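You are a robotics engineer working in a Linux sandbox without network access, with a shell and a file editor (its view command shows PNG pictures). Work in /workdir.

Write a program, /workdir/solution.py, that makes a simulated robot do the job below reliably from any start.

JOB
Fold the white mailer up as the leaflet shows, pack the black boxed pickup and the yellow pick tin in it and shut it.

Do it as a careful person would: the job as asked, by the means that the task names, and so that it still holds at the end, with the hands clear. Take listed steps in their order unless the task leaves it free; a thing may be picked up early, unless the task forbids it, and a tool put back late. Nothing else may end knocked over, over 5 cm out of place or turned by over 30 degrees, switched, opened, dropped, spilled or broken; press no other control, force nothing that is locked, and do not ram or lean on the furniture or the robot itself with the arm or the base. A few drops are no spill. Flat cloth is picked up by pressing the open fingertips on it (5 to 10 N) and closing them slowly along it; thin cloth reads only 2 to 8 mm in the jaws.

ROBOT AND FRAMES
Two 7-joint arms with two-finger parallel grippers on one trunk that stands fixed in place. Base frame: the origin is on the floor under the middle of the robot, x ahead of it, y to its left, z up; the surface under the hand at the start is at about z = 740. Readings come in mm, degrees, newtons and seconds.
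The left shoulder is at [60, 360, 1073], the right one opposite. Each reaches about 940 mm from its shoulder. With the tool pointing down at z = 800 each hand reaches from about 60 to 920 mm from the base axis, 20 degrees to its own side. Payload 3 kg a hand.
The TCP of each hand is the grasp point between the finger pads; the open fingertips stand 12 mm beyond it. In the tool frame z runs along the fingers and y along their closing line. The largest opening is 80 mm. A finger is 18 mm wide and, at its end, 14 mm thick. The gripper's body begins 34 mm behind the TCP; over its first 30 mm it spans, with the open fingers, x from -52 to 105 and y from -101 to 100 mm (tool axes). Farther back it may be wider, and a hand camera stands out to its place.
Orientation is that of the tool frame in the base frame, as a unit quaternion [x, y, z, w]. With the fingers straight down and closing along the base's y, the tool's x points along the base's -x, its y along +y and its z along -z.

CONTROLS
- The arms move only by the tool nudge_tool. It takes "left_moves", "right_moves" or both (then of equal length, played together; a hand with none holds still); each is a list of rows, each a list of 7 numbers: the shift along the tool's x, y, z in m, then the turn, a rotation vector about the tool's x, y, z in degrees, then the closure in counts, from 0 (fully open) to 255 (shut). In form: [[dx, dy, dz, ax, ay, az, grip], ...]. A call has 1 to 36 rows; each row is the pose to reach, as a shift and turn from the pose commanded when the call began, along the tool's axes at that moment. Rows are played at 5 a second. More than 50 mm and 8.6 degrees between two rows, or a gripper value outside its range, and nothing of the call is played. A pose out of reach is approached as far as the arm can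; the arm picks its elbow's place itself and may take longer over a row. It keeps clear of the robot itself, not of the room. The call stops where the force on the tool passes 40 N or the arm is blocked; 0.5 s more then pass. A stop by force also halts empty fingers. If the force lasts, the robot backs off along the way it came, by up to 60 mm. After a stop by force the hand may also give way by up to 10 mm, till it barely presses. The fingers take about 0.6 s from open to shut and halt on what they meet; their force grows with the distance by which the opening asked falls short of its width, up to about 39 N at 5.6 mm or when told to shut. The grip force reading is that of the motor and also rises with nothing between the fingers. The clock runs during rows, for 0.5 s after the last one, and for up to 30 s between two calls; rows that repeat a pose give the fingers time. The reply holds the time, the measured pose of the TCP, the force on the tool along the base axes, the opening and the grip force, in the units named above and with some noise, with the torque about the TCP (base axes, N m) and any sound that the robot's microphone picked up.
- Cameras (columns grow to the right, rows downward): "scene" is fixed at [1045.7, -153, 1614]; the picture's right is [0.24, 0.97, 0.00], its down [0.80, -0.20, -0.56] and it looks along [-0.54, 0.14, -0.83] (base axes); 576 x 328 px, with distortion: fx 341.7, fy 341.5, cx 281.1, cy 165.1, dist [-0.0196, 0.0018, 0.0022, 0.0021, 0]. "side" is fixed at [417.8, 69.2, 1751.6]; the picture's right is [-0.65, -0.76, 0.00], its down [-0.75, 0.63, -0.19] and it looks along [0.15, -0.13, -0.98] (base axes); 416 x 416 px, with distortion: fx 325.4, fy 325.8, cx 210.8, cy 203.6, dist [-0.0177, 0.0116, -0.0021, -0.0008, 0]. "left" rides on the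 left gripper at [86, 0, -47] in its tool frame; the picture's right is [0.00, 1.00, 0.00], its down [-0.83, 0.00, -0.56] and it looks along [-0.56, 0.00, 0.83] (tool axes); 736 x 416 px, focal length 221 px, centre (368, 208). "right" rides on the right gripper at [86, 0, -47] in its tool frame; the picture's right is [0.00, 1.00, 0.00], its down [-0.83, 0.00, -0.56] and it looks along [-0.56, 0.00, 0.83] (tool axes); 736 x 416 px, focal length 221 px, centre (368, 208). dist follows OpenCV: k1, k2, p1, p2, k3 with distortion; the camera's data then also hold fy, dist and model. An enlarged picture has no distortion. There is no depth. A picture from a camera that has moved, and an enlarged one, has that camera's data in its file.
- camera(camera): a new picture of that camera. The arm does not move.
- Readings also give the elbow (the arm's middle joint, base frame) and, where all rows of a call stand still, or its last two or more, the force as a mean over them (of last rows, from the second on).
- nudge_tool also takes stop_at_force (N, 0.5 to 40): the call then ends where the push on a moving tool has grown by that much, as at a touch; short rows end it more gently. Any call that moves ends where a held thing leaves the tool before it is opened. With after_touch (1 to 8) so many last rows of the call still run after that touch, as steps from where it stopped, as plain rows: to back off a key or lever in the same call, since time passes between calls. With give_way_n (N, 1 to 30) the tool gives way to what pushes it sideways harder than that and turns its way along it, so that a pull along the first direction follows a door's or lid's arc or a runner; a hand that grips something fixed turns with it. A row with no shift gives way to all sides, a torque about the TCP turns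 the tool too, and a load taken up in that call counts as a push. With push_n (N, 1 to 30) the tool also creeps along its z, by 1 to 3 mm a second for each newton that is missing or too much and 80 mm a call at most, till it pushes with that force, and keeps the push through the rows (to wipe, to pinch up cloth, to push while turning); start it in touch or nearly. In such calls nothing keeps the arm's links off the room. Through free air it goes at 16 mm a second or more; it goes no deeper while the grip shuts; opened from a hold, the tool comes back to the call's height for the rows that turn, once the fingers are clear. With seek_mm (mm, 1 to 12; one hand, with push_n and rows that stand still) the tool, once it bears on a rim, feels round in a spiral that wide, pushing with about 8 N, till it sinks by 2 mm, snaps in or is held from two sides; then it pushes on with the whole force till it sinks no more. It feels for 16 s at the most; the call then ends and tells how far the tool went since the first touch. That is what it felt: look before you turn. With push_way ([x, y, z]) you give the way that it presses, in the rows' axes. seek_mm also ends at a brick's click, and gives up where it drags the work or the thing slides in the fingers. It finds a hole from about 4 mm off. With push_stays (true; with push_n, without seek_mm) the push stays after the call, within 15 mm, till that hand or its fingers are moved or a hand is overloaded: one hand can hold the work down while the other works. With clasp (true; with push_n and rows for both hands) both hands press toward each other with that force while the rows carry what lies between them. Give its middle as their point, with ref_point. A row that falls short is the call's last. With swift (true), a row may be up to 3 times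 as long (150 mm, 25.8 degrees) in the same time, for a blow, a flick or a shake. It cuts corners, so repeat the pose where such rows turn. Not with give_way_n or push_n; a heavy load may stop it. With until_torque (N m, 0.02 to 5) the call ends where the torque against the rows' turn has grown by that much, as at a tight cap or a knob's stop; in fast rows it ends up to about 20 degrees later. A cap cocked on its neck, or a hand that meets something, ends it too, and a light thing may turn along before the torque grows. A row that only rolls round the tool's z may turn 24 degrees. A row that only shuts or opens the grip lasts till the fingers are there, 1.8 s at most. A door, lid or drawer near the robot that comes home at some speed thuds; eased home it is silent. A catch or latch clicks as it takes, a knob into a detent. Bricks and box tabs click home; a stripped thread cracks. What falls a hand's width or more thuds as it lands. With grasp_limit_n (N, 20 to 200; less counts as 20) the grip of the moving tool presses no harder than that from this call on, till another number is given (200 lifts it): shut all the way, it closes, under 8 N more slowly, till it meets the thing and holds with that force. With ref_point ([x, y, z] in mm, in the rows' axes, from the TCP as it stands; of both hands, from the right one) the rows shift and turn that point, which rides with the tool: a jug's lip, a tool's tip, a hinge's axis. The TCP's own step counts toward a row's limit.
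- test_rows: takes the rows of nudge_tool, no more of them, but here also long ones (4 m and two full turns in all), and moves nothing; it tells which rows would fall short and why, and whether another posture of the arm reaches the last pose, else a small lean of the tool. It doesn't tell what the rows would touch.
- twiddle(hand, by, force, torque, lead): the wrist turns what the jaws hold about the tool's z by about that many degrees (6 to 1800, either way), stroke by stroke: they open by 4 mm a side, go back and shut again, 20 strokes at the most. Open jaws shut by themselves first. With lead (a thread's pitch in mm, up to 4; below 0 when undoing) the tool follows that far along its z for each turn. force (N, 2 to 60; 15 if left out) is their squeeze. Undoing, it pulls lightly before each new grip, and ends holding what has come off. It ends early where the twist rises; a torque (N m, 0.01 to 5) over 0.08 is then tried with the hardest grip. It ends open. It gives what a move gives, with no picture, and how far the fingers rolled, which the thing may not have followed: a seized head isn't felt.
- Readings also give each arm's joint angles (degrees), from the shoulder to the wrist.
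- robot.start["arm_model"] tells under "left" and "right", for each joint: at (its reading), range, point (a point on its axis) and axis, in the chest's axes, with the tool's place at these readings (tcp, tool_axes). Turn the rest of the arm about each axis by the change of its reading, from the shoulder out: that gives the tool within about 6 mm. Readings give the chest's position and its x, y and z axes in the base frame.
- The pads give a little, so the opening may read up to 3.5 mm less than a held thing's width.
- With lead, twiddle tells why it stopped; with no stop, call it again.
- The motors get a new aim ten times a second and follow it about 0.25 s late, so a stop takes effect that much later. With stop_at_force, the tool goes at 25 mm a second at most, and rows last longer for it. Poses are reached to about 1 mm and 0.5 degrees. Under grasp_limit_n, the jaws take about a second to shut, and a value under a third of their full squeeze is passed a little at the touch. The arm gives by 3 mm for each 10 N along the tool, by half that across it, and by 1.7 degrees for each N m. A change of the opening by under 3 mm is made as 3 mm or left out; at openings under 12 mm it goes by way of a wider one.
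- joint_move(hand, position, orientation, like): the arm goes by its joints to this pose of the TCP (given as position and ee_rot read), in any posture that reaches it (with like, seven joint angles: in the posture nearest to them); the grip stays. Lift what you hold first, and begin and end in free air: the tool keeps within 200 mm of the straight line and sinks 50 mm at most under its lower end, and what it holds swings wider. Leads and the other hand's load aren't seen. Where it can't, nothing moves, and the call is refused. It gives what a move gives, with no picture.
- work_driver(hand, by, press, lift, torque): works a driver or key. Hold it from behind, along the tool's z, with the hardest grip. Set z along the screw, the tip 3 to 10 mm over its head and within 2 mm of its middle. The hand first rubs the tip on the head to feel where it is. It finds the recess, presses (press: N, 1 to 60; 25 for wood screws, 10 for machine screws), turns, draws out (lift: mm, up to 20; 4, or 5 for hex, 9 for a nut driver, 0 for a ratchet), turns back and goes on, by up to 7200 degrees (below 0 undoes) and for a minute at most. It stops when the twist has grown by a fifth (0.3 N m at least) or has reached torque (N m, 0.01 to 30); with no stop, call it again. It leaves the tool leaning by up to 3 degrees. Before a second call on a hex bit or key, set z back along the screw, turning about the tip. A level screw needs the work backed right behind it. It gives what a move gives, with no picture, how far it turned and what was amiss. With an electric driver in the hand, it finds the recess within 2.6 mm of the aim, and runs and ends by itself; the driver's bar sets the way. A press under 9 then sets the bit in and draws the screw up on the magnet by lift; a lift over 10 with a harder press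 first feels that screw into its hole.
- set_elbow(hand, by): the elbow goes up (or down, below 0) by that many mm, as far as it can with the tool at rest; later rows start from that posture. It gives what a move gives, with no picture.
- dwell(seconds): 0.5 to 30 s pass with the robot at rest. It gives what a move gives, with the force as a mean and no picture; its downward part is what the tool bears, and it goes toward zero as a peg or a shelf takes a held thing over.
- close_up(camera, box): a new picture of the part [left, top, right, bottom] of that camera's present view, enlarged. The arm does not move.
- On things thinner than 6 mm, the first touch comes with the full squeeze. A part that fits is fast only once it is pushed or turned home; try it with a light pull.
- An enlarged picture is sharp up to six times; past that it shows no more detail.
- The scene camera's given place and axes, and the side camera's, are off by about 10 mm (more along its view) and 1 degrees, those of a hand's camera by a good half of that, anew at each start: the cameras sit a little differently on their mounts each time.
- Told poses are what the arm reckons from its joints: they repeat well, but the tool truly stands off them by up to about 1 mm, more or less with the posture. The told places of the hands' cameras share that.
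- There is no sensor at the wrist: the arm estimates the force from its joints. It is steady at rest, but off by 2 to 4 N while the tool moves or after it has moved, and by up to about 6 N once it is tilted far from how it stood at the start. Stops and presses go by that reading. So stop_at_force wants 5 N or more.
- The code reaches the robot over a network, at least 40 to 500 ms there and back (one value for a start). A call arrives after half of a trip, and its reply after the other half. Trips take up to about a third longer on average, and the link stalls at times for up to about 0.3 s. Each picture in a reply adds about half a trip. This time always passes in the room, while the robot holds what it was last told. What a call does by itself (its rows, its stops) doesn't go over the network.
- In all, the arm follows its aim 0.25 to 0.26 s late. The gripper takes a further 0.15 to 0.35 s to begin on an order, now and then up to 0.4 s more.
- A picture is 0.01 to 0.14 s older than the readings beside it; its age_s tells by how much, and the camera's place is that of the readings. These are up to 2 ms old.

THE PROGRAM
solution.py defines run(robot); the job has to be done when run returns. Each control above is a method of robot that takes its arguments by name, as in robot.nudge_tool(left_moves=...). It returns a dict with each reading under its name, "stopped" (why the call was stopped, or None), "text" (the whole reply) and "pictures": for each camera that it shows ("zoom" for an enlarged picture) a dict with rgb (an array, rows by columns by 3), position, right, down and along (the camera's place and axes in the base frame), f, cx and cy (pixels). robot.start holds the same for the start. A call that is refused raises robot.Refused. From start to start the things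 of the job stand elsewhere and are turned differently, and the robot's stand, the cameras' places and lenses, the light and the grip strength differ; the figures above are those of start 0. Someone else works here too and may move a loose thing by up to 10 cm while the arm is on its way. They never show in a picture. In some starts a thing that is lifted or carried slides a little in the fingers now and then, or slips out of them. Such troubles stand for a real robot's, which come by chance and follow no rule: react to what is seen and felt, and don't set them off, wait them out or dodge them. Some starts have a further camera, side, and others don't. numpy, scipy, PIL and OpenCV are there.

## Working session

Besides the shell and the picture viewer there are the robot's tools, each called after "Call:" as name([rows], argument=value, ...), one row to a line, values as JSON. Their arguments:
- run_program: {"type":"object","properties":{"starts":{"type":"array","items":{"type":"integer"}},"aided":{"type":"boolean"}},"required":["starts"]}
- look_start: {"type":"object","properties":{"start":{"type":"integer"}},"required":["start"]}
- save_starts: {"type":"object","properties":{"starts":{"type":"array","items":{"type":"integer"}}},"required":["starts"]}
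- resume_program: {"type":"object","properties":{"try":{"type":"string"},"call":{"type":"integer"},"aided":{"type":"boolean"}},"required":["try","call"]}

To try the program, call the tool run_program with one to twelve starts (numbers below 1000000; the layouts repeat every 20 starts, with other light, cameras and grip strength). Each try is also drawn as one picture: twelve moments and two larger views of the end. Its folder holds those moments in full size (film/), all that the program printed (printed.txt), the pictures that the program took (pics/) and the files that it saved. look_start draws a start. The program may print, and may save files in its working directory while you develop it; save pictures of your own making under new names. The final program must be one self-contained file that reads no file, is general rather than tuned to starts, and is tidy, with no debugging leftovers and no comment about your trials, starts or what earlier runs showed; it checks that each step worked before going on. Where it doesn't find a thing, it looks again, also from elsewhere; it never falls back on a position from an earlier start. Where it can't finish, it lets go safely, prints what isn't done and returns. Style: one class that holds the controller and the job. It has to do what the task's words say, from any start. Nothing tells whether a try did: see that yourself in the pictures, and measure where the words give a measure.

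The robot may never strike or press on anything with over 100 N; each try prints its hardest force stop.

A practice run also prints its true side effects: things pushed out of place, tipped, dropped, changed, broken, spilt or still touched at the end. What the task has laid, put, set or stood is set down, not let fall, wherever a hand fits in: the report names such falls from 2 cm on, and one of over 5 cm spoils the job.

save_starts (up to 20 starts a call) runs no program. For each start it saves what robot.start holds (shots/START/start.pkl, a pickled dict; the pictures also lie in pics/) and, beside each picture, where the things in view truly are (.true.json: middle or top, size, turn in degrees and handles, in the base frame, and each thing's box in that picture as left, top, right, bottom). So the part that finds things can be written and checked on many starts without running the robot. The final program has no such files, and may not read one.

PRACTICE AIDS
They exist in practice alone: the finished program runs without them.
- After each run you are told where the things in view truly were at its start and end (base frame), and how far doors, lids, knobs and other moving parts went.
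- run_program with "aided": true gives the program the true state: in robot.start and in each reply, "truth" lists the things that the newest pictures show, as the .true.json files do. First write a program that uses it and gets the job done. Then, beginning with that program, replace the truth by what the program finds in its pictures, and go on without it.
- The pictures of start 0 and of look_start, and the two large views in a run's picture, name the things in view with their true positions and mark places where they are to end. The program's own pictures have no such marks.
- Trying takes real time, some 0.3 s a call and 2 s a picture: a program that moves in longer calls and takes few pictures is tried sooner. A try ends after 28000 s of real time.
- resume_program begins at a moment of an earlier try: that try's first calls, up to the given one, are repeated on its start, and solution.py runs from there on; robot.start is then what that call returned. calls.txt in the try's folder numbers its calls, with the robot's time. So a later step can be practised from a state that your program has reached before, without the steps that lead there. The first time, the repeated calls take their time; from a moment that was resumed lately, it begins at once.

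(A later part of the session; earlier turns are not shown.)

Call:
run_program(starts=[1,4,9,13], aided=true)

```text
start 1: the program ran to its end; ended at 1345 s after 503 calls; force stops 4, the hardest at 44 N; side effects: none; picture: runs/092_start1/film.png
truly, at the start (base frame, mm): white mailer middle [405.0, 94.0, 741.0], turned -86.0 degrees; black boxed pickup middle [483.0, 349.0, 749.0], turned -71.0 degrees; white mailer inside top [409.0, 94.0, 743.0], turned -86.0 degrees; yellow pick tin middle [458.0, -303.0, 748.0], turned -120.0 degrees; white mailer right back ear middle [494.0, -9.0, 741.0], turned to 0.0 degrees (shut 90.0, open 0.0); white mailer left inner wall middle [393.0, 276.0, 741.0], turned to 0.0 degrees (shut 90.0, open 0.0); white mailer right lid wing middle [577.0, 6.0, 741.0], turned to 0.0 degrees (shut 90.0, open 0.0); white mailer left back ear middle [480.0, 207.0, 741.0], turned to 0.0 degrees (shut 90.0, open 0.0); white mailer right inner wall middle [417.0, -89.0, 741.0], turned to 0.0 degrees (shut 90.0, open 0.0); white mailer left wall top middle [395.0, 244.0, 741.0], turned to 0.0 degrees (shut 90.0, open 0.0); white mailer right wall top middle [415.0, -57.0, 741.0], turned to 0.0 degrees (shut 90.0, open 0.0); white mailer left outer wall middle [397.0, 211.0, 741.0], turned to -0.0 degrees (shut 90.0, open 0.0); white mailer right outer wall middle [413.0, -24.0, 741.0], turned to -0.0 degrees (shut 90.0, open 0.0); white mailer left lid wing middle [564.0, 203.0, 741.0], turned to 0.0 degrees (shut 90.0, open 0.0); white mailer back wall middle [488.0, 99.0, 741.0], turned to -0.0 degrees (shut 90.0, open 0.0); white mailer left front ear middle [316.0, 196.0, 741.0], turned to -0.0 degrees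 (shut 90.0, open 0.0)
truly, at the end (base frame, mm): white mailer middle [454.0, -2.0, 741.0], turned -91.0 degrees; black boxed pickup middle [483.0, 349.0, 749.0], turned -71.0 degrees; white mailer inside top [458.0, -2.0, 743.0], turned -91.0 degrees; yellow pick tin middle [458.0, -303.0, 748.0], turned -120.0 degrees; white mailer right lid wing middle [514.0, -102.0, 853.0], turned to 0.1 degrees (shut 90.0, open 0.0); white mailer tuck flap middle [514.0, -3.0, 930.0], turned to 21.2 degrees (shut 90.0, open 0.0); white mailer left lid wing middle [519.0, 96.0, 853.0], turned to -1.5 degrees (shut 90.0, open 0.0); white mailer left inner wall middle [456.0, 96.0, 804.0], turned to 73.6 degrees (shut 90.0, open 0.0); white mailer left wall top middle [456.0, 123.0, 791.0], turned to 36.2 degrees (shut 90.0, open 0.0); white mailer lid middle [516.0, -3.0, 853.0], turned to -1.1 degrees (shut 90.0, open 0.0); white mailer right back ear middle [484.0, -90.0, 771.0], turned to 83.8 degrees (shut 90.0, open 0.0); white mailer left front ear middle [424.0, 85.0, 771.0], turned to 87.3 degrees (shut 90.0, open 0.0); white mailer left outer wall middle [456.0, 105.0, 765.0], turned to 51.9 degrees (shut 90.0, open 0.0); white mailer right inner wall middle [450.0, -184.0, 747.0], turned to 12.5 degrees (shut 90.0, open 0.0); white mailer left back ear middle [488.0, 85.0, 771.0], turned to 84.4 degrees (shut 90.0, open 0.0); white mailer right front ear middle [420.0, -86.0, 771.0], turned to 89.0 degrees (shut 90.0, open 0.0)
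truly, parts that move: white mailer right back ear turns from 90 (shut) to 0 (open) degrees: 0 at the start, -24.2 to 142.3 on the way, 83.8 at the end; white mailer left inner wall turns from 90 (shut) to 0 (open) degrees: 0 at the start, 0 to 133.3 on the way, 73.6 at the end; white mailer right lid wing turns from 90 (shut) to 0 (open) degrees: 0 at the start, 0 to 0.4 on the way, 0.1 at the end; white mailer left back ear turns from 90 (shut) to 0 (open) degrees: 0 at the start, -24.2 to 143.3 on the way, 84.4 at the end; white mailer right inner wall turns from 90 (shut) to 0 (open) degrees: 0 at the start, 0 to 43.4 on the way, 12.5 at the end; white mailer left wall top turns from 90 (shut) to 0 (open) degrees: 0 at the start, -5.2 to 77.2 on the way, 36.2 at the end; white mailer right wall top turns from 90 (shut) to 0 (open) degrees: 0 at the start, -5.3 to 2.6 on the way, -1.3 at the end; white mailer left outer wall turns from 90 (shut) to 0 (open) degrees: -0 at the start, -2.8 to 90.5 on the way, 51.9 at the end

start 4: the program ran to its end; ended at 497 s after 201 calls; force stops 1, the hardest at 40 N; side effects: none; picture: runs/092_start4/film.png
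truly, at the start (base frame, mm): white mailer middle [379.0, 7.0, 741.0], turned -36.0 degrees; black boxed pickup middle [352.0, 351.0, 749.0], turned 10.0 degrees; white mailer inside top [381.0, 10.0, 743.0], turned -36.0 degrees; yellow pick tin middle [411.0, -299.0, 748.0], turned -122.0 degrees; white mailer tuck flap middle [522.0, 204.0, 741.0], turned to -0.0 degrees (shut 90.0, open 0.0); white mailer lid middle [476.0, 141.0, 741.0], turned to -0.0 degrees (shut 90.0, open 0.0); white mailer left lid wing middle [397.0, 199.0, 741.0], turned to 0.0 degrees (shut 90.0, open 0.0); white mailer right lid wing middle [556.0, 83.0, 741.0], turned to 0.0 degrees (shut 90.0, open 0.0); white mailer right inner wall middle [527.0, -101.0, 741.0], turned to 0.0 degrees (shut 90.0, open 0.0); white mailer back wall middle [428.0, 74.0, 741.0], turned to -0.0 degrees (shut 90.0, open 0.0); mailer leaflet middle [739.0, -20.0, 873.0], turned -97.0 degrees; white mailer left back ear middle [339.0, 137.0, 741.0], turned to 0.0 degrees (shut 90.0, open 0.0); white mailer right wall top middle [501.0, -82.0, 741.0], turned to 0.0 degrees (shut 90.0, open 0.0); white mailer right back ear middle [515.0, 9.0, 741.0], turned to 0.0 degrees (shut 90.0, open 0.0); white mailer right front ear middle [418.0, -124.0, 741.0], turned to -0.0 degrees (shut 90.0, open 0.0); green t-shirt middle [866.0, -347.0, 774.0], its own corners (two of the hem, then the upper outer ends) [[797.0, -347.0, 742.0], [854.0, -348.0, 741.0], [894.0, -441.0, 741.0], [807.0, -265.0, 745.0]], the middle of its top edge [957.0, -353.0, 741.0], 21% lying open
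truly, at the end (base frame, mm): white mailer middle [272.0, -20.0, 742.0], turned -89.0 degrees; black boxed pickup middle [352.0, 351.0, 749.0], turned 10.0 degrees; white mailer inside top [276.0, -20.0, 743.0], turned -89.0 degrees; yellow pick tin middle [336.0, -295.0, 748.0], turned -121.0 degrees; white mailer left inner wall middle [269.0, 163.0, 742.0], turned to 0.0 degrees (shut 90.0, open 0.0); white mailer left wall top middle [269.0, 131.0, 742.0], turned to -0.0 degrees (shut 90.0, open 0.0); white mailer right inner wall middle [275.0, -203.0, 742.0], turned to 0.0 degrees (shut 90.0, open 0.0); white mailer left outer wall middle [270.0, 98.0, 742.0], turned to 0.0 degrees (shut 90.0, open 0.0); white mailer right back ear middle [356.0, -128.0, 742.0], turned to 0.0 degrees (shut 90.0, open 0.0); white mailer left back ear middle [352.0, 90.0, 742.0], turned to 0.0 degrees (shut 90.0, open 0.0); white mailer right wall top middle [274.0, -171.0, 742.0], turned to -0.0 degrees (shut 90.0, open 0.0); white mailer right outer wall middle [274.0, -138.0, 742.0], turned to 0.0 degrees (shut 90.0, open 0.0); white mailer right lid wing middle [439.0, -116.0, 742.0], turned to 0.0 degrees (shut 90.0, open 0.0); white mailer left front ear middle [188.0, 87.0, 742.0], turned to 0.1 degrees (shut 90.0, open 0.0); white mailer left lid wing middle [436.0, 81.0, 742.0], turned to 0.0 degrees (shut 90.0, open 0.0); white mailer right front ear middle [191.0, -130.0, 742.0], turned to 0.0 degrees (shut 90.0, open 0.0)
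truly, parts that move: white mailer tuck flap turns from 90 (shut) to 0 (open) degrees: -0 at the start, -0 to 44.3 on the way, 23 at the end; white mailer lid turns from 90 (shut) to 0 (open) degrees: -0 at the start, -0.1 to -0 on the way, 0 at the end; white mailer left lid wing turns from 90 (shut) to 0 (open) degrees: 0 at the start, 0 to 0 on the way, 0 at the end; white mailer right lid wing turns from 90 (shut) to 0 (open) degrees: 0 at the start, 0 to 0.1 on the way, 0 at the end; white mailer right inner wall turns from 90 (shut) to 0 (open) degrees: 0 at the start, 0 to 0.1 on the way, 0 at the end; white mailer back wall turns from 90 (shut) to 0 (open) degrees: -0 at the start, -0 to -0 on the way, -0 at the end; white mailer left back ear turns from 90 (shut) to 0 (open) degrees: 0 at the start, 0 to 0 on the way, 0 at the end; white mailer right wall top turns from 90 (shut) to 0 (open) degrees: 0 at the start, -0.1 to 0 on the way, -0 at the end

start 9: the program crashed; ended at 1235 s after 421 calls; force stops 0; side effects: mailer front is still touched; mailer left dust is still touched; picture: runs/092_start9/film.png
truly, at the start (base frame, mm): white mailer middle [553.0, 79.0, 741.0], turned -104.0 degrees; black boxed pickup middle [640.0, 369.0, 749.0], turned 36.0 degrees; white mailer inside top [557.0, 78.0, 743.0], turned -104.0 degrees; yellow pick tin middle [644.0, -305.0, 748.0], turned -75.0 degrees; white mailer left front ear middle [500.0, 205.0, 741.0], turned to -0.0 degrees (shut 90.0, open 0.0); white mailer left inner wall middle [597.0, 257.0, 741.0], turned to 0.0 degrees (shut 90.0, open 0.0); white mailer left wall top middle [589.0, 226.0, 741.0], turned to 0.0 degrees (shut 90.0, open 0.0); white mailer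 left outer wall middle [581.0, 194.0, 741.0], turned to -0.0 degrees (shut 90.0, open 0.0); white mailer front wall middle [472.0, 99.0, 741.0], turned to 0.0 degrees (shut 90.0, open 0.0); white mailer left back ear middle [659.0, 165.0, 741.0], turned to 0.0 degrees (shut 90.0, open 0.0); white mailer right lid wing middle [690.0, -57.0, 741.0], turned to 0.0 degrees (shut 90.0, open 0.0); white mailer right back ear middle [606.0, -46.0, 741.0], turned to 0.0 degrees (shut 90.0, open 0.0); white mailer right inner wall middle [508.0, -98.0, 741.0], turned to 0.0 degrees (shut 90.0, open 0.0); white mailer right wall top middle [516.0, -67.0, 741.0], turned to 0.0 degrees (shut 90.0, open 0.0); white mailer right front ear middle [447.0, -6.0, 741.0], turned to -0.0 degrees (shut 90.0, open 0.0); white mailer back wall middle [634.0, 59.0, 741.0], turned to -0.0 degrees (shut 90.0, open 0.0)
truly, at the end (base frame, mm): white mailer middle [480.0, -56.0, 742.0], turned -86.0 degrees; black boxed pickup middle [640.0, 369.0, 749.0], turned 36.0 degrees; white mailer inside top [484.0, -55.0, 743.0], turned -86.0 degrees; yellow pick tin middle [644.0, -305.0, 748.0], turned -75.0 degrees; white mailer left outer wall middle [473.0, 33.0, 771.0], turned to 89.5 degrees (shut 90.0, open 0.0); white mailer left inner wall middle [473.0, 26.0, 772.0], turned to 91.7 degrees (shut 90.0, open 0.0); white mailer left wall top middle [473.0, 29.0, 801.0], turned to 87.6 degrees (shut 90.0, open 0.0); white mailer left front ear middle [443.0, 27.0, 770.0], turned to 89.5 degrees (shut 90.0, open 0.0); white mailer right front ear middle [456.0, -143.0, 770.0], turned to 88.6 degrees (shut 90.0, open 0.0); white mailer left back ear middle [505.0, 32.0, 771.0], turned to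 89.4 degrees (shut 90.0, open 0.0); white mailer front wall middle [426.0, -60.0, 771.0], turned to 90.1 degrees (shut 90.0, open 0.0); white mailer right outer wall middle [489.0, -173.0, 742.0], turned to 0.8 degrees (shut 90.0, open 0.0); white mailer right back ear middle [518.0, -141.0, 771.0], turned to 83.0 degrees (shut 90.0, open 0.0); white mailer left lid wing middle [524.0, 46.0, 853.0], turned to 6.2 degrees (shut 90.0, open 0.0); white mailer right wall top middle [491.0, -206.0, 742.0], turned to -1.3 degrees (shut 90.0, open 0.0); white mailer back wall middle [535.0, -51.0, 771.0], turned to 87.2 degrees (shut 90.0, open 0.0)
truly, parts that move: white mailer left front ear turns from 90 (shut) to 0 (open) degrees: -0 at the start, -22.4 to 149.3 on the way, 89.5 at the end; white mailer left inner wall turns from 90 (shut) to 0 (open) degrees: 0 at the start, 0 to 126.2 on the way, 91.7 at the end; white mailer left wall top turns from 90 (shut) to 0 (open) degrees: 0 at the start, -5.5 to 89 on the way, 87.6 at the end; white mailer left outer wall turns from 90 (shut) to 0 (open) degrees: -0 at the start, -3 to 90.5 on the way, 89.5 at the end; white mailer front wall turns from 90 (shut) to 0 (open) degrees: 0 at the start, 0 to 146.1 on the way, 90.1 at the end; white mailer left back ear turns from 90 (shut) to 0 (open) degrees: 0 at the start, -17.6 to 140.7 on the way, 89.4 at the end; white mailer right lid wing turns from 90 (shut) to 0 (open) degrees: 0 at the start, 0 to 2 on the way, 0.6 at the end; white mailer right back ear turns from 90 (shut) to 0 (open) degrees: 0 at the start, -17.6 to 141.1 on the way, 83 at the end
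Traceback (most recent call last):
  File "solution.py", line 1673, in run
    b = Dev(robot); b.run(); print('END %.0f s cpu %.0f' % (b.reading['time'], time.process_time()))
                    ~~~~~^^
  File "solution.py", line 1553, in run
    self.fold_and_pack()
    ~~~~~~~~~~~~~~~~~~^^
  File "solution.py", line 1539, in fold_and_pack
    self.achieve(f"the {hand} side wall is not latched", partial(self.roll_wall, hand),
    ~~~~~~~~~~~~^^^^^^^^^^^^^^^^^^^^^^^^^^^^^^^^^^^^^^^^^^^^^^^^^^^^^^^^^^^^^^^^^^^^^^^
  File "solution.py", line 1510, in achieve
    work()
    ~~~~^^
  File "solution.py", line 1669, in f
    s.op = name; print('#%d' % s.calls, name, *[x for x in a if isinstance(x, str)], *([a[0][:2]] if name == 'slide' else [])); return getattr(MailerPacker, name)(s, *a)
                                                                                                                                       ~~~~~~~~~~~~~~~~~~~~~~~~~~~^^^^^^^
  File "solution.py", line 1336, in roll_wall
    self.go(hand, stroke + stroke[-1:])
    ~~~~~~~^^^^^^^^^^^^^^^^^^^^^^^^^^^^
  File "solution.py", line 714, in go
    return self.move({hand: poses}, **options)
           ~~~~~~~~~^^^^^^^^^^^^^^^^^^^^^^^^^^
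  File "solution.py", line 686, in move
    self.check_rows(rows, step <= 3 or "push_n" in options)
    ~~~~~~~~~~~~~~~^^^^^^^^^^^^^^^^^^^^^^^^^^^^^^^^^^^^^^^^
  File "solution.py", line 1646, in check_rows
    super().check_rows(rows, pressing)
    ~~~~~~~~~~~~~~~~~~^^^^^^^^^^^^^^^^
  File "solution.py", line 673, in check_rows
    if min(hand_height(*pose) for pose in poses) < floor:
       ~~~^^^^^^^^^^^^^^^^^^^^^^^^^^^^^^^^^^^^^^
ValueError: min() iterable argument is empty

start 13: the program ran to its end; ended at 742 s after 283 calls; force stops 1, the hardest at 46 N; side effects: none; picture: runs/092_start13/film.png
truly, at the start (base frame, mm): white mailer middle [387.0, -48.0, 741.0], turned -63.0 degrees; black boxed pickup middle [454.0, 294.0, 749.0], turned -133.0 degrees; white mailer inside top [390.0, -46.0, 743.0], turned -63.0 degrees; yellow pick tin middle [404.0, -318.0, 748.0], turned -84.0 degrees; white mailer right inner wall middle [469.0, -212.0, 741.0], turned to 0.0 degrees (shut 90.0, open 0.0); white mailer right wall top middle [454.0, -183.0, 741.0], turned to 0.0 degrees (shut 90.0, open 0.0); white mailer tuck flap middle [605.0, 61.0, 741.0], turned to -0.0 degrees (shut 90.0, open 0.0); white mailer right outer wall middle [440.0, -154.0, 741.0], turned to -0.0 degrees (shut 90.0, open 0.0); white mailer left lid wing middle [491.0, 114.0, 741.0], turned to 0.0 degrees (shut 90.0, open 0.0); white mailer right front ear middle [362.0, -182.0, 741.0], turned to -0.0 degrees (shut 90.0, open 0.0); white mailer right back ear middle [509.0, -109.0, 741.0], turned to 0.0 degrees (shut 90.0, open 0.0); white mailer lid middle [535.0, 26.0, 741.0], turned to -0.0 degrees (shut 90.0, open 0.0); mailer leaflet middle [803.0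, -56.0, 873.0], turned -90.0 degrees; white mailer left back ear middle [412.0, 86.0, 741.0], turned to 0.0 degrees (shut 90.0, open 0.0); napkin middle [932.0, 362.0, 758.0], its own corners [[956.0, 471.0, 741.0], [912.0, 389.0, 742.0], [896.0, 230.0, 741.0], [984.0, 339.0, 741.0]], 26% lying open; white mailer right lid wing middle [579.0, -62.0, 741.0], turned to 0.0 degrees (shut 90.0, open 0.0)
truly, at the end (base frame, mm): white mailer middle [282.0, -14.0, 741.0], turned -116.0 degrees; black boxed pickup middle [508.0, 353.0, 749.0], turned -133.0 degrees; white mailer inside top [285.0, -15.0, 743.0], turned -116.0 degrees; yellow pick tin middle [404.0, -318.0, 748.0], turned -84.0 degrees; white mailer left inner wall middle [363.0, 150.0, 747.0], turned to 10.8 degrees (shut 90.0, open 0.0); white mailer left wall top middle [348.0, 122.0, 742.0], turned to -1.4 degrees (shut 90.0, open 0.0); white mailer right lid wing middle [313.0, -139.0, 849.0], turned to 0.7 degrees (shut 90.0, open 0.0); white mailer left lid wing middle [401.0, 38.0, 849.0], turned to 0.1 degrees (shut 90.0, open 0.0); white mailer left back ear middle [389.0, 55.0, 767.0], turned to -8.1 degrees (shut 90.0, open 0.0); white mailer right back ear middle [293.0, -140.0, 767.0], turned to -8.1 degrees (shut 90.0, open 0.0); white mailer left outer wall middle [334.0, 92.0, 742.0], turned to 0.4 degrees (shut 90.0, open 0.0); white mailer left front ear middle [258.0, 119.0, 751.0], turned to 0.1 degrees (shut 90.0, open 0.0); white mailer lid middle [357.0, -51.0, 849.0], turned to 4.0 degrees (shut 90.0, open 0.0); white mailer right inner wall middle [202.0, -176.0, 752.0], turned to 19.2 degrees (shut 90.0, open 0.0); white mailer tuck flap middle [366.0, -55.0, 925.0], turned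 to 18.6 degrees (shut 90.0, open 0.0); white mailer right wall top middle [215.0, -149.0, 742.0], turned to 0.9 degrees (shut 90.0, open 0.0)
truly, parts that move: white mailer right inner wall turns from 90 (shut) to 0 (open) degrees: 0 at the start, 0 to 38.5 on the way, 19.2 at the end; white mailer right wall top turns from 90 (shut) to 0 (open) degrees: 0 at the start, -3.5 to 7.3 on the way, 0.9 at the end; white mailer tuck flap turns from 90 (shut) to 0 (open) degrees: -0 at the start, -0 to 42.8 on the way, 18.6 at the end; white mailer right outer wall turns from 90 (shut) to 0 (open) degrees: -0 at the start, -0.5 to 2.9 on the way, 0.3 at the end; white mailer left lid wing turns from 90 (shut) to 0 (open) degrees: 0 at the start, 0 to 0.1 on the way, 0.1 at the end; white mailer right front ear turns from 90 (shut) to 0 (open) degrees: -0 at the start, -0 to -0 on the way, 0 at the end; white mailer right back ear turns from 90 (shut) to 0 (open) degrees: 0 at the start, -19.8 to 0.4 on the way, -8.1 at the end; white mailer lid turns from 90 (shut) to 0 (open) degrees: -0 at the start, -0.2 to 17.2 on the way, 4 at the end
```

```bash
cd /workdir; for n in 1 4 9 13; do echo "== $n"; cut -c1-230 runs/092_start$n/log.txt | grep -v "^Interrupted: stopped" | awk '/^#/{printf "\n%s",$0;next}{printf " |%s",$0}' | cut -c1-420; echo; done
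```

```text
== 1
 |  >1 480,0,-90  q0.47 BAD ERR [-4.   1.1] -0.4 |  >2 480,0,-90  q0.57 BAD ERR [-5.2  1.3] -0.3 |  >3 480,0,-90  q0.49 BAD ERR [-4.4  1.3] -0.4 |  >4 400,95,-86  q0.61 ERR [-4.9  1.6] -0.3 |  >5 403,94,-86  q0.99 |  items6 pickup err [0.9 0.4] 0 pick tin err [4.9 2.4] -0
#31 slide [357.6 -20. ] |  STOP 39 row 13 (left hand):  43 N (t |  >7 403,94,-86  q0.25 BAD ERR [ 5.9 62.5] -15.7 |  >8 365,-9,-91  q0.95 ERR [-2.6  1.2] -0.3 |  >9 366,-9,-91  q1.00
#59 slide [357.6 -20. ] |  >10 360,-19,-90  q1.00
#78 curl tuck flap |  >11 359,-19,-91 FW=3 TF=9 q0.99
#96 curl tuck flap |  >12 356,-18,-91 TF=22 q1.00
#114 curl left inner wall |  >13 355,-20,-91 LIW=11 q1.00
#132 curl left inner wall |  >14 355,-20,-91 LIW=16 q1.00
#150 curl right inner wall |  >15 355,-18,-91  q1.00
#165 curl right inner wall |  >16 356,-15,-92 RIW=12 q1.00
#183 curl right inner wall |  >17 355,-14,-91 LOW=3 RIW=20 q1.00
#201 slide [372.6 -20. ] |  >18 371,-20,-90 LIW=6 RIW=11 q1.00 LIW:13! RIW:16!
#220 crease_front_wall |  >19 357,-34,-102 FW=22 q1.00 ERR [-2.3  1. ] -0.3 LIW:13!
#242 fold_back_wall |  >20 357,-35,-102 FW=20 BW=85 lid=4 LBE=-11 LIW=3 RBE=-5 q0.80 LIW:10! RBE:-11! RIW:16! |  items21 pickup err [ 1.9 -0. ] -2 pick tin err [0.9 3. ] -0
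#273 slide [465.   0.] |  >22 462,-3,-91 lid=2 RBE=-11 q0.79 ERR [-2.4  0.6] -0.4 LIW:10! RIW:15!
#293 fold_front_wall |  >23 464,-4,-90 FW=86 LFE=-10 RFE=-10 q0.79 ERR [-2.3  0.5] -0.3 LIW:10! RIW:15!
#313 fold_ear right back |  >24 463,-5,-90 BW=78 TF=25 RBE=86 RLW=3 ROW=3 q0.84 LIW:10! RIW:15!
#332 fold_ear right front |  >25 462,-5,-91 RFE=90 q0.82 ERR [-2.3 -0. ] -0.6 LIW:10! RIW:15!
#353 fold_ear left back |  >26 461,-4,-91 LBE=85 RIW=5 q0.84 LIW:10! RIW:12!
#373 fold_ear left front |  >27 459,-4,-91 lid=-2 LFE=89 q0.82 TF:21! LIW:10! RIW:12!
#394 roll_wall left |    latch w11/F3/z23/52 w21/F13/z19/64 w21/F23/z17/77 w10/F12/z18/69 w10/F25/z18/69 w22/F9/z18/69 w22/F28/z18/69 w10/F12/z18/69 w10/F29/z18/69 w22/F9/z18/69 w22/F31/z18/69 w10/F11/z18/69 w10/F31/z18/69 w22/F9/z18/69 |  >28 456,-3,-91 BW=85 TF=22 LFE=86 LBE=87 LOW=51 LWT=40 LIW=75 RWT=4 q0.76 RIW:12!
#440 roll_wall left |  STOP 449 row 25 (left hand):  42 N (t |  >29 454,-2,-91 LLW=-3 LWT=31 LIW=82 q0.71 ERR [-2.7 -0.1] 0.2 LWT:37! LIW:74! RIW:12!
#461 roll_wall left |  STOP 470 row 33 (left hand):  42 N (t |  >30 452,-2,-91 LOW=49 RLW=0 q0.68 ERR [-2.5  0.2] -0.0 LWT:36! LIW:74! RIW:12!
#482 roll_wall left |  STOP 491 row 35 (left hand):  44 N (t |  >31 451,-2,-91 LBE=84 q0.69 ERR [-2.8  0.4] -0.4 LWT:36! LIW:74! RIW:12! |Not done: the left side wall is not latched. |END 1345 s cpu 90

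== 4
 |  >1 384,1,-36  q0.73 ERR [ 5.6 -6.2] -0.3 |  >2 379,7,-36  q1.00 |  items3 pickup err [-3.4 -2.2] 0 pick tin err [4.6 1.8] -0
#13 slide [274.6 -20. ] |  >4 288,-21,-83  q1.00
#34 slide [274.6 -20. ] |  STOP 37 row 7 (left hand):  40 N (th |  >5 288,-22,-83  q1.00
#46 slide [274.6 -20. ] |  >6 275,-21,-89  q1.00
#65 curl tuck flap |  >7 274,-21,-89  q1.00
#83 curl tuck flap |  >8 272,-21,-89 TF=16 q1.00
#101 curl tuck flap |  >9 269,-21,-89 TF=22 q1.00
#120 curl left inner wall |  SHORT 122 right hand out of reach, approached as far as the arm can: row 15 (row 15: the arm would meet the other arm; short by 13.0 mm and 0.0 degrees) |Interrupted: a pose was out of reach |  SHORT 123 right hand out of reach, approached as far as the arm can: row 2 (row 2: the arm would meet the other arm; short by 8.0 mm and 0.0 degrees) |  >10 269,-21,-89  q1.00
#129 curl left inner wall |  SHORT 131 right hand out of reach, approached as far as the arm can: row 15 (row 15: the arm would meet the other arm; short by 13.0 mm and 0.0 degrees) |Interrupted: a pose was out of reach |  SHORT 132 right hand out of reach, approached as far as the arm can: row 2 (row 2: the arm would meet the other arm; short by 8.0 mm and 0.0 degrees) |  >11 270,-20,-89  q1.00
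#138 curl left inner wall |  SHORT 140 right hand out of reach, approached as far as the arm can: row 15 (row 15: the arm would meet the other arm; short by 14.0 mm and 0.0 degrees) |Interrupted: a pose was out of reach |  SHORT 141 right hand out of reach, approached as far as the arm can: row 1 (row 1: the arm would meet the other arm; short by 4.0 mm and 0.0 degrees) |  >12 270,-20,-89  q1.00
#147 curl left inner wall |  SHORT 149 right hand out of reach, approached as far as the arm can: row 15 (row 15: the arm would meet the other arm; short by 15.0 mm and 0.0 degrees) |Interrupted: a pose was out of reach |  >13 270,-20,-89  q1.00
#156 curl left inner wall |  SHORT 158 right hand out of reach, approached as far as the arm can: row 15 (row 15: the arm would meet the other arm; short by 15.0 mm and 0.0 degrees) |Interrupted: a pose was out of reach |  SHORT 159 right hand out of reach, approached as far as the arm can: row 1 (row 1: the arm would meet the other arm; short by 4.0 mm and 0.0 degrees) |  >14 271,-19,-89  q1.00
#165 curl left inner wall |  SHORT 167 right hand out of reach, approached as far as the arm can: row 15 (row 15: the arm would meet the other arm; short by 16.0 mm and 0.0 degrees) |Interrupted: a pose was out of reach |  SHORT 168 right hand out of reach, approached as far as the arm can: row 3 (row 3: the arm would meet the other arm; short by 5.0 mm and 0.0 degrees) |  >15 270,-20,-89  q1.00
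#174 curl left inner wall |  SHORT 176 right hand out of reach, approached as far as the arm can: row 15 (row 15: the arm would meet the other arm; short by 15.0 mm and 0.0 degrees) |Interrupted: a pose was out of reach |  >16 270,-21,-89  q1.00
#183 curl left inner wall |  SHORT 185 right hand out of reach, approached as far as the arm can: row 15 (row 15: the arm would meet the other arm; short by 14.0 mm and 0.0 degrees) |Interrupted: a pose was out of reach |  SHORT 186 right hand out of reach, approached as far as the arm can: row 1 (row 1: the arm would meet the other arm; short by 4.0 mm and 0.0 degrees) |  >17 271,-21,-89  q1.00
#192 curl left inner wall |  SHORT 194 right hand out of reach, approached as far as the arm can: row 15 (row 15: the arm would meet the other arm; short by 15.0 mm and 0.0 degrees) |Interrupted: a pose was out of reach |  SHORT 195 right hand out of reach, approached as far as the arm can: row 2 (row 2: the arm would meet the other arm; short by 5.0 mm and 0.0 degrees) |  >18 272,-20,-89 LIW=3 q1.00 |Not done: the l

== 9
 |  >1 556,77,-104  q0.98 ERR [ 3.1 -2.6] -0.1 |  >2 552,79,-103  q0.99 |  items3 pickup err [-6.7 -2.3] 2 pick tin err [4.3 0.7] 0
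#13 slide [492.5 -60. ] |  >4 498,-51,-91  q1.00
#33 slide [492.5 -60. ] |  >5 494,-59,-90  q1.00
#52 curl tuck flap |  >6 493,-58,-90 TF=8 q1.00
#70 curl tuck flap |  >7 489,-58,-90 TF=19 q1.00
#88 curl left inner wall |  >8 490,-61,-90 LIW=13 q1.00
#106 curl left inner wall |  >9 491,-63,-90 LIW=24 q1.00
#124 curl right inner wall |  >10 490,-62,-90 RIW=13 q1.00
#142 curl right inner wall |  >11 489,-61,-90 RIW=21 q1.00
#160 slide [507.5 -90. ] |  >12 507,-90,-90 LIW=12 RIW=13 q1.00
#179 crease_front_wall |  >13 484,-115,-114 FW=10 BW=5 TF=14 LIW=15 q0.97 BW:1! TF:19!
#201 crease_front_wall |  >14 484,-115,-114 FW=18 TF=18 LIW=13 q0.95 BW:2!
#223 fold_back_wall |  >15 482,-115,-114 FW=21 BW=86 lid=11 TF=22 LBE=-6 LIW=6 RBE=-6 q0.84 LIW:11! |  items16 pickup err [-6.7 -4.5] 2 pick tin err [ 2.3 -0.5] 0
#253 slide [480.5 -50. ] |  >17 481,-53,-90 BW=81 q0.79 LIW:11!
#273 fold_front_wall |  >18 483,-54,-90 FW=86 LFE=-8 RFE=-9 q0.75 LIW:11!
#293 fold_ear right back |  >19 482,-54,-90 BW=77 RBE=84 RLW=35 q0.78 LIW:11! RLW:1!
#312 fold_ear right front |  >20 481,-54,-89 RFE=89 q0.79 LIW:11! RLW:1!
#333 fold_ear left back |  >21 481,-54,-89 LBE=83 RIW=8 q0.77 LIW:11! RLW:1! RIW:12!
#352 fold_ear left front |  >22 478,-53,-89 LFE=90 q0.77 LIW:11! RLW:1! RIW:12!
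#373 roll_wall left |  heard: click, click |    latch w9/F-1/z22/57 w21/F9/z19/68 w21/F17/z18/76 w9/F8/z19/69 w9/F20/z19/69 w22/F5/z18/71 w22/F23/z18/73 w9/F7/z18/70 w9/F22/z18/73 w22/F5/z18/74 w22/F21/z17/84** w22/F5/z17/87** w22/F21/z16/89** w22/F-4/z80/88** |  >23 480,-56,-85 FW=89 BW=88 lid=7 TF=18 LFE=95 LLW=-3 LOW=89 LWT=94 LIW=51 q0.81 LFE:90! LBE:90! LWT:88! LIW:92! RLW:1! RIW:12!
#413 roll_wall left

== 13
 |  >1 377,-46,-64  q0.99 ERR [-9.8  2.4] -0.6 |  >2 386,-47,-63  q0.97 |  items3 pickup err [ 0.4 -0.5] -0 pick tin err [4.4 0.5] 0
#13 slide [332.4 -20. ] |  >4 338,-25,-87 FW=3 q0.99
#33 slide [332.4 -20. ] |  >5 334,-22,-89  q1.00
#52 curl tuck flap |  >6 332,-22,-89 TF=13 q0.99
#70 curl tuck flap |  >7 326,-21,-89 TF=19 q1.00
#89 curl left inner wall |  >8 325,-23,-90 LOW=3 LIW=8 q1.00
#108 curl left inner wall |  >9 326,-25,-89 BW=3 LIW=17 q1.00
#126 curl right inner wall |  >10 326,-24,-90  q1.00
#144 curl right inner wall |  >11 327,-23,-90 LIW=14 q1.00 LOW:0! LIW:19!
#159 curl right inner wall |  >12 327,-20,-90 RIW=9 q1.00 LOW:0! LIW:19!
#177 curl right inner wall |  >13 328,-16,-90 LBE=3 RIW=14 q1.00 LOW:-0! LIW:19!
#195 curl right inner wall |  >14 328,-13,-90 RIW=17 q1.00 LOW:0! LIW:19!
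#213 crease_front_wall |  >15 314,-32,-105 FW=23 LOW=5 ROW=3 q1.00 LOW:1! LIW:19!
#235 fold_back_wall |  >16 313,-33,-105 BW=81 lid=13 LFE=3 LBE=-6 LLW=3 LIW=1 RLW=4 q0.86 lid:6! LOW:-0! LIW:11! RBE:-8! |  items17 pickup err [0.4 0.4] 1 pick tin err [4.4 1.4] 0
#266 slide [465. -20.] |  STOP 273 row 3 (right hand):  46 N (t |  ROUTE right 21 [180.6   2.8  15. ] |  SHORT 277 right hand out of reach, approached as far as the arm can: row 9 (row 9: joint 6, 7 at its end (1 is at the shoulder); short by 17.0 mm and 0.0 degrees) |  SHORT 278 right hand out of reach, approached as far as the arm can: row 1 (row 1: joint 6, 7 at its end (1 is at the shoulder); short by 15.0 mm and
```

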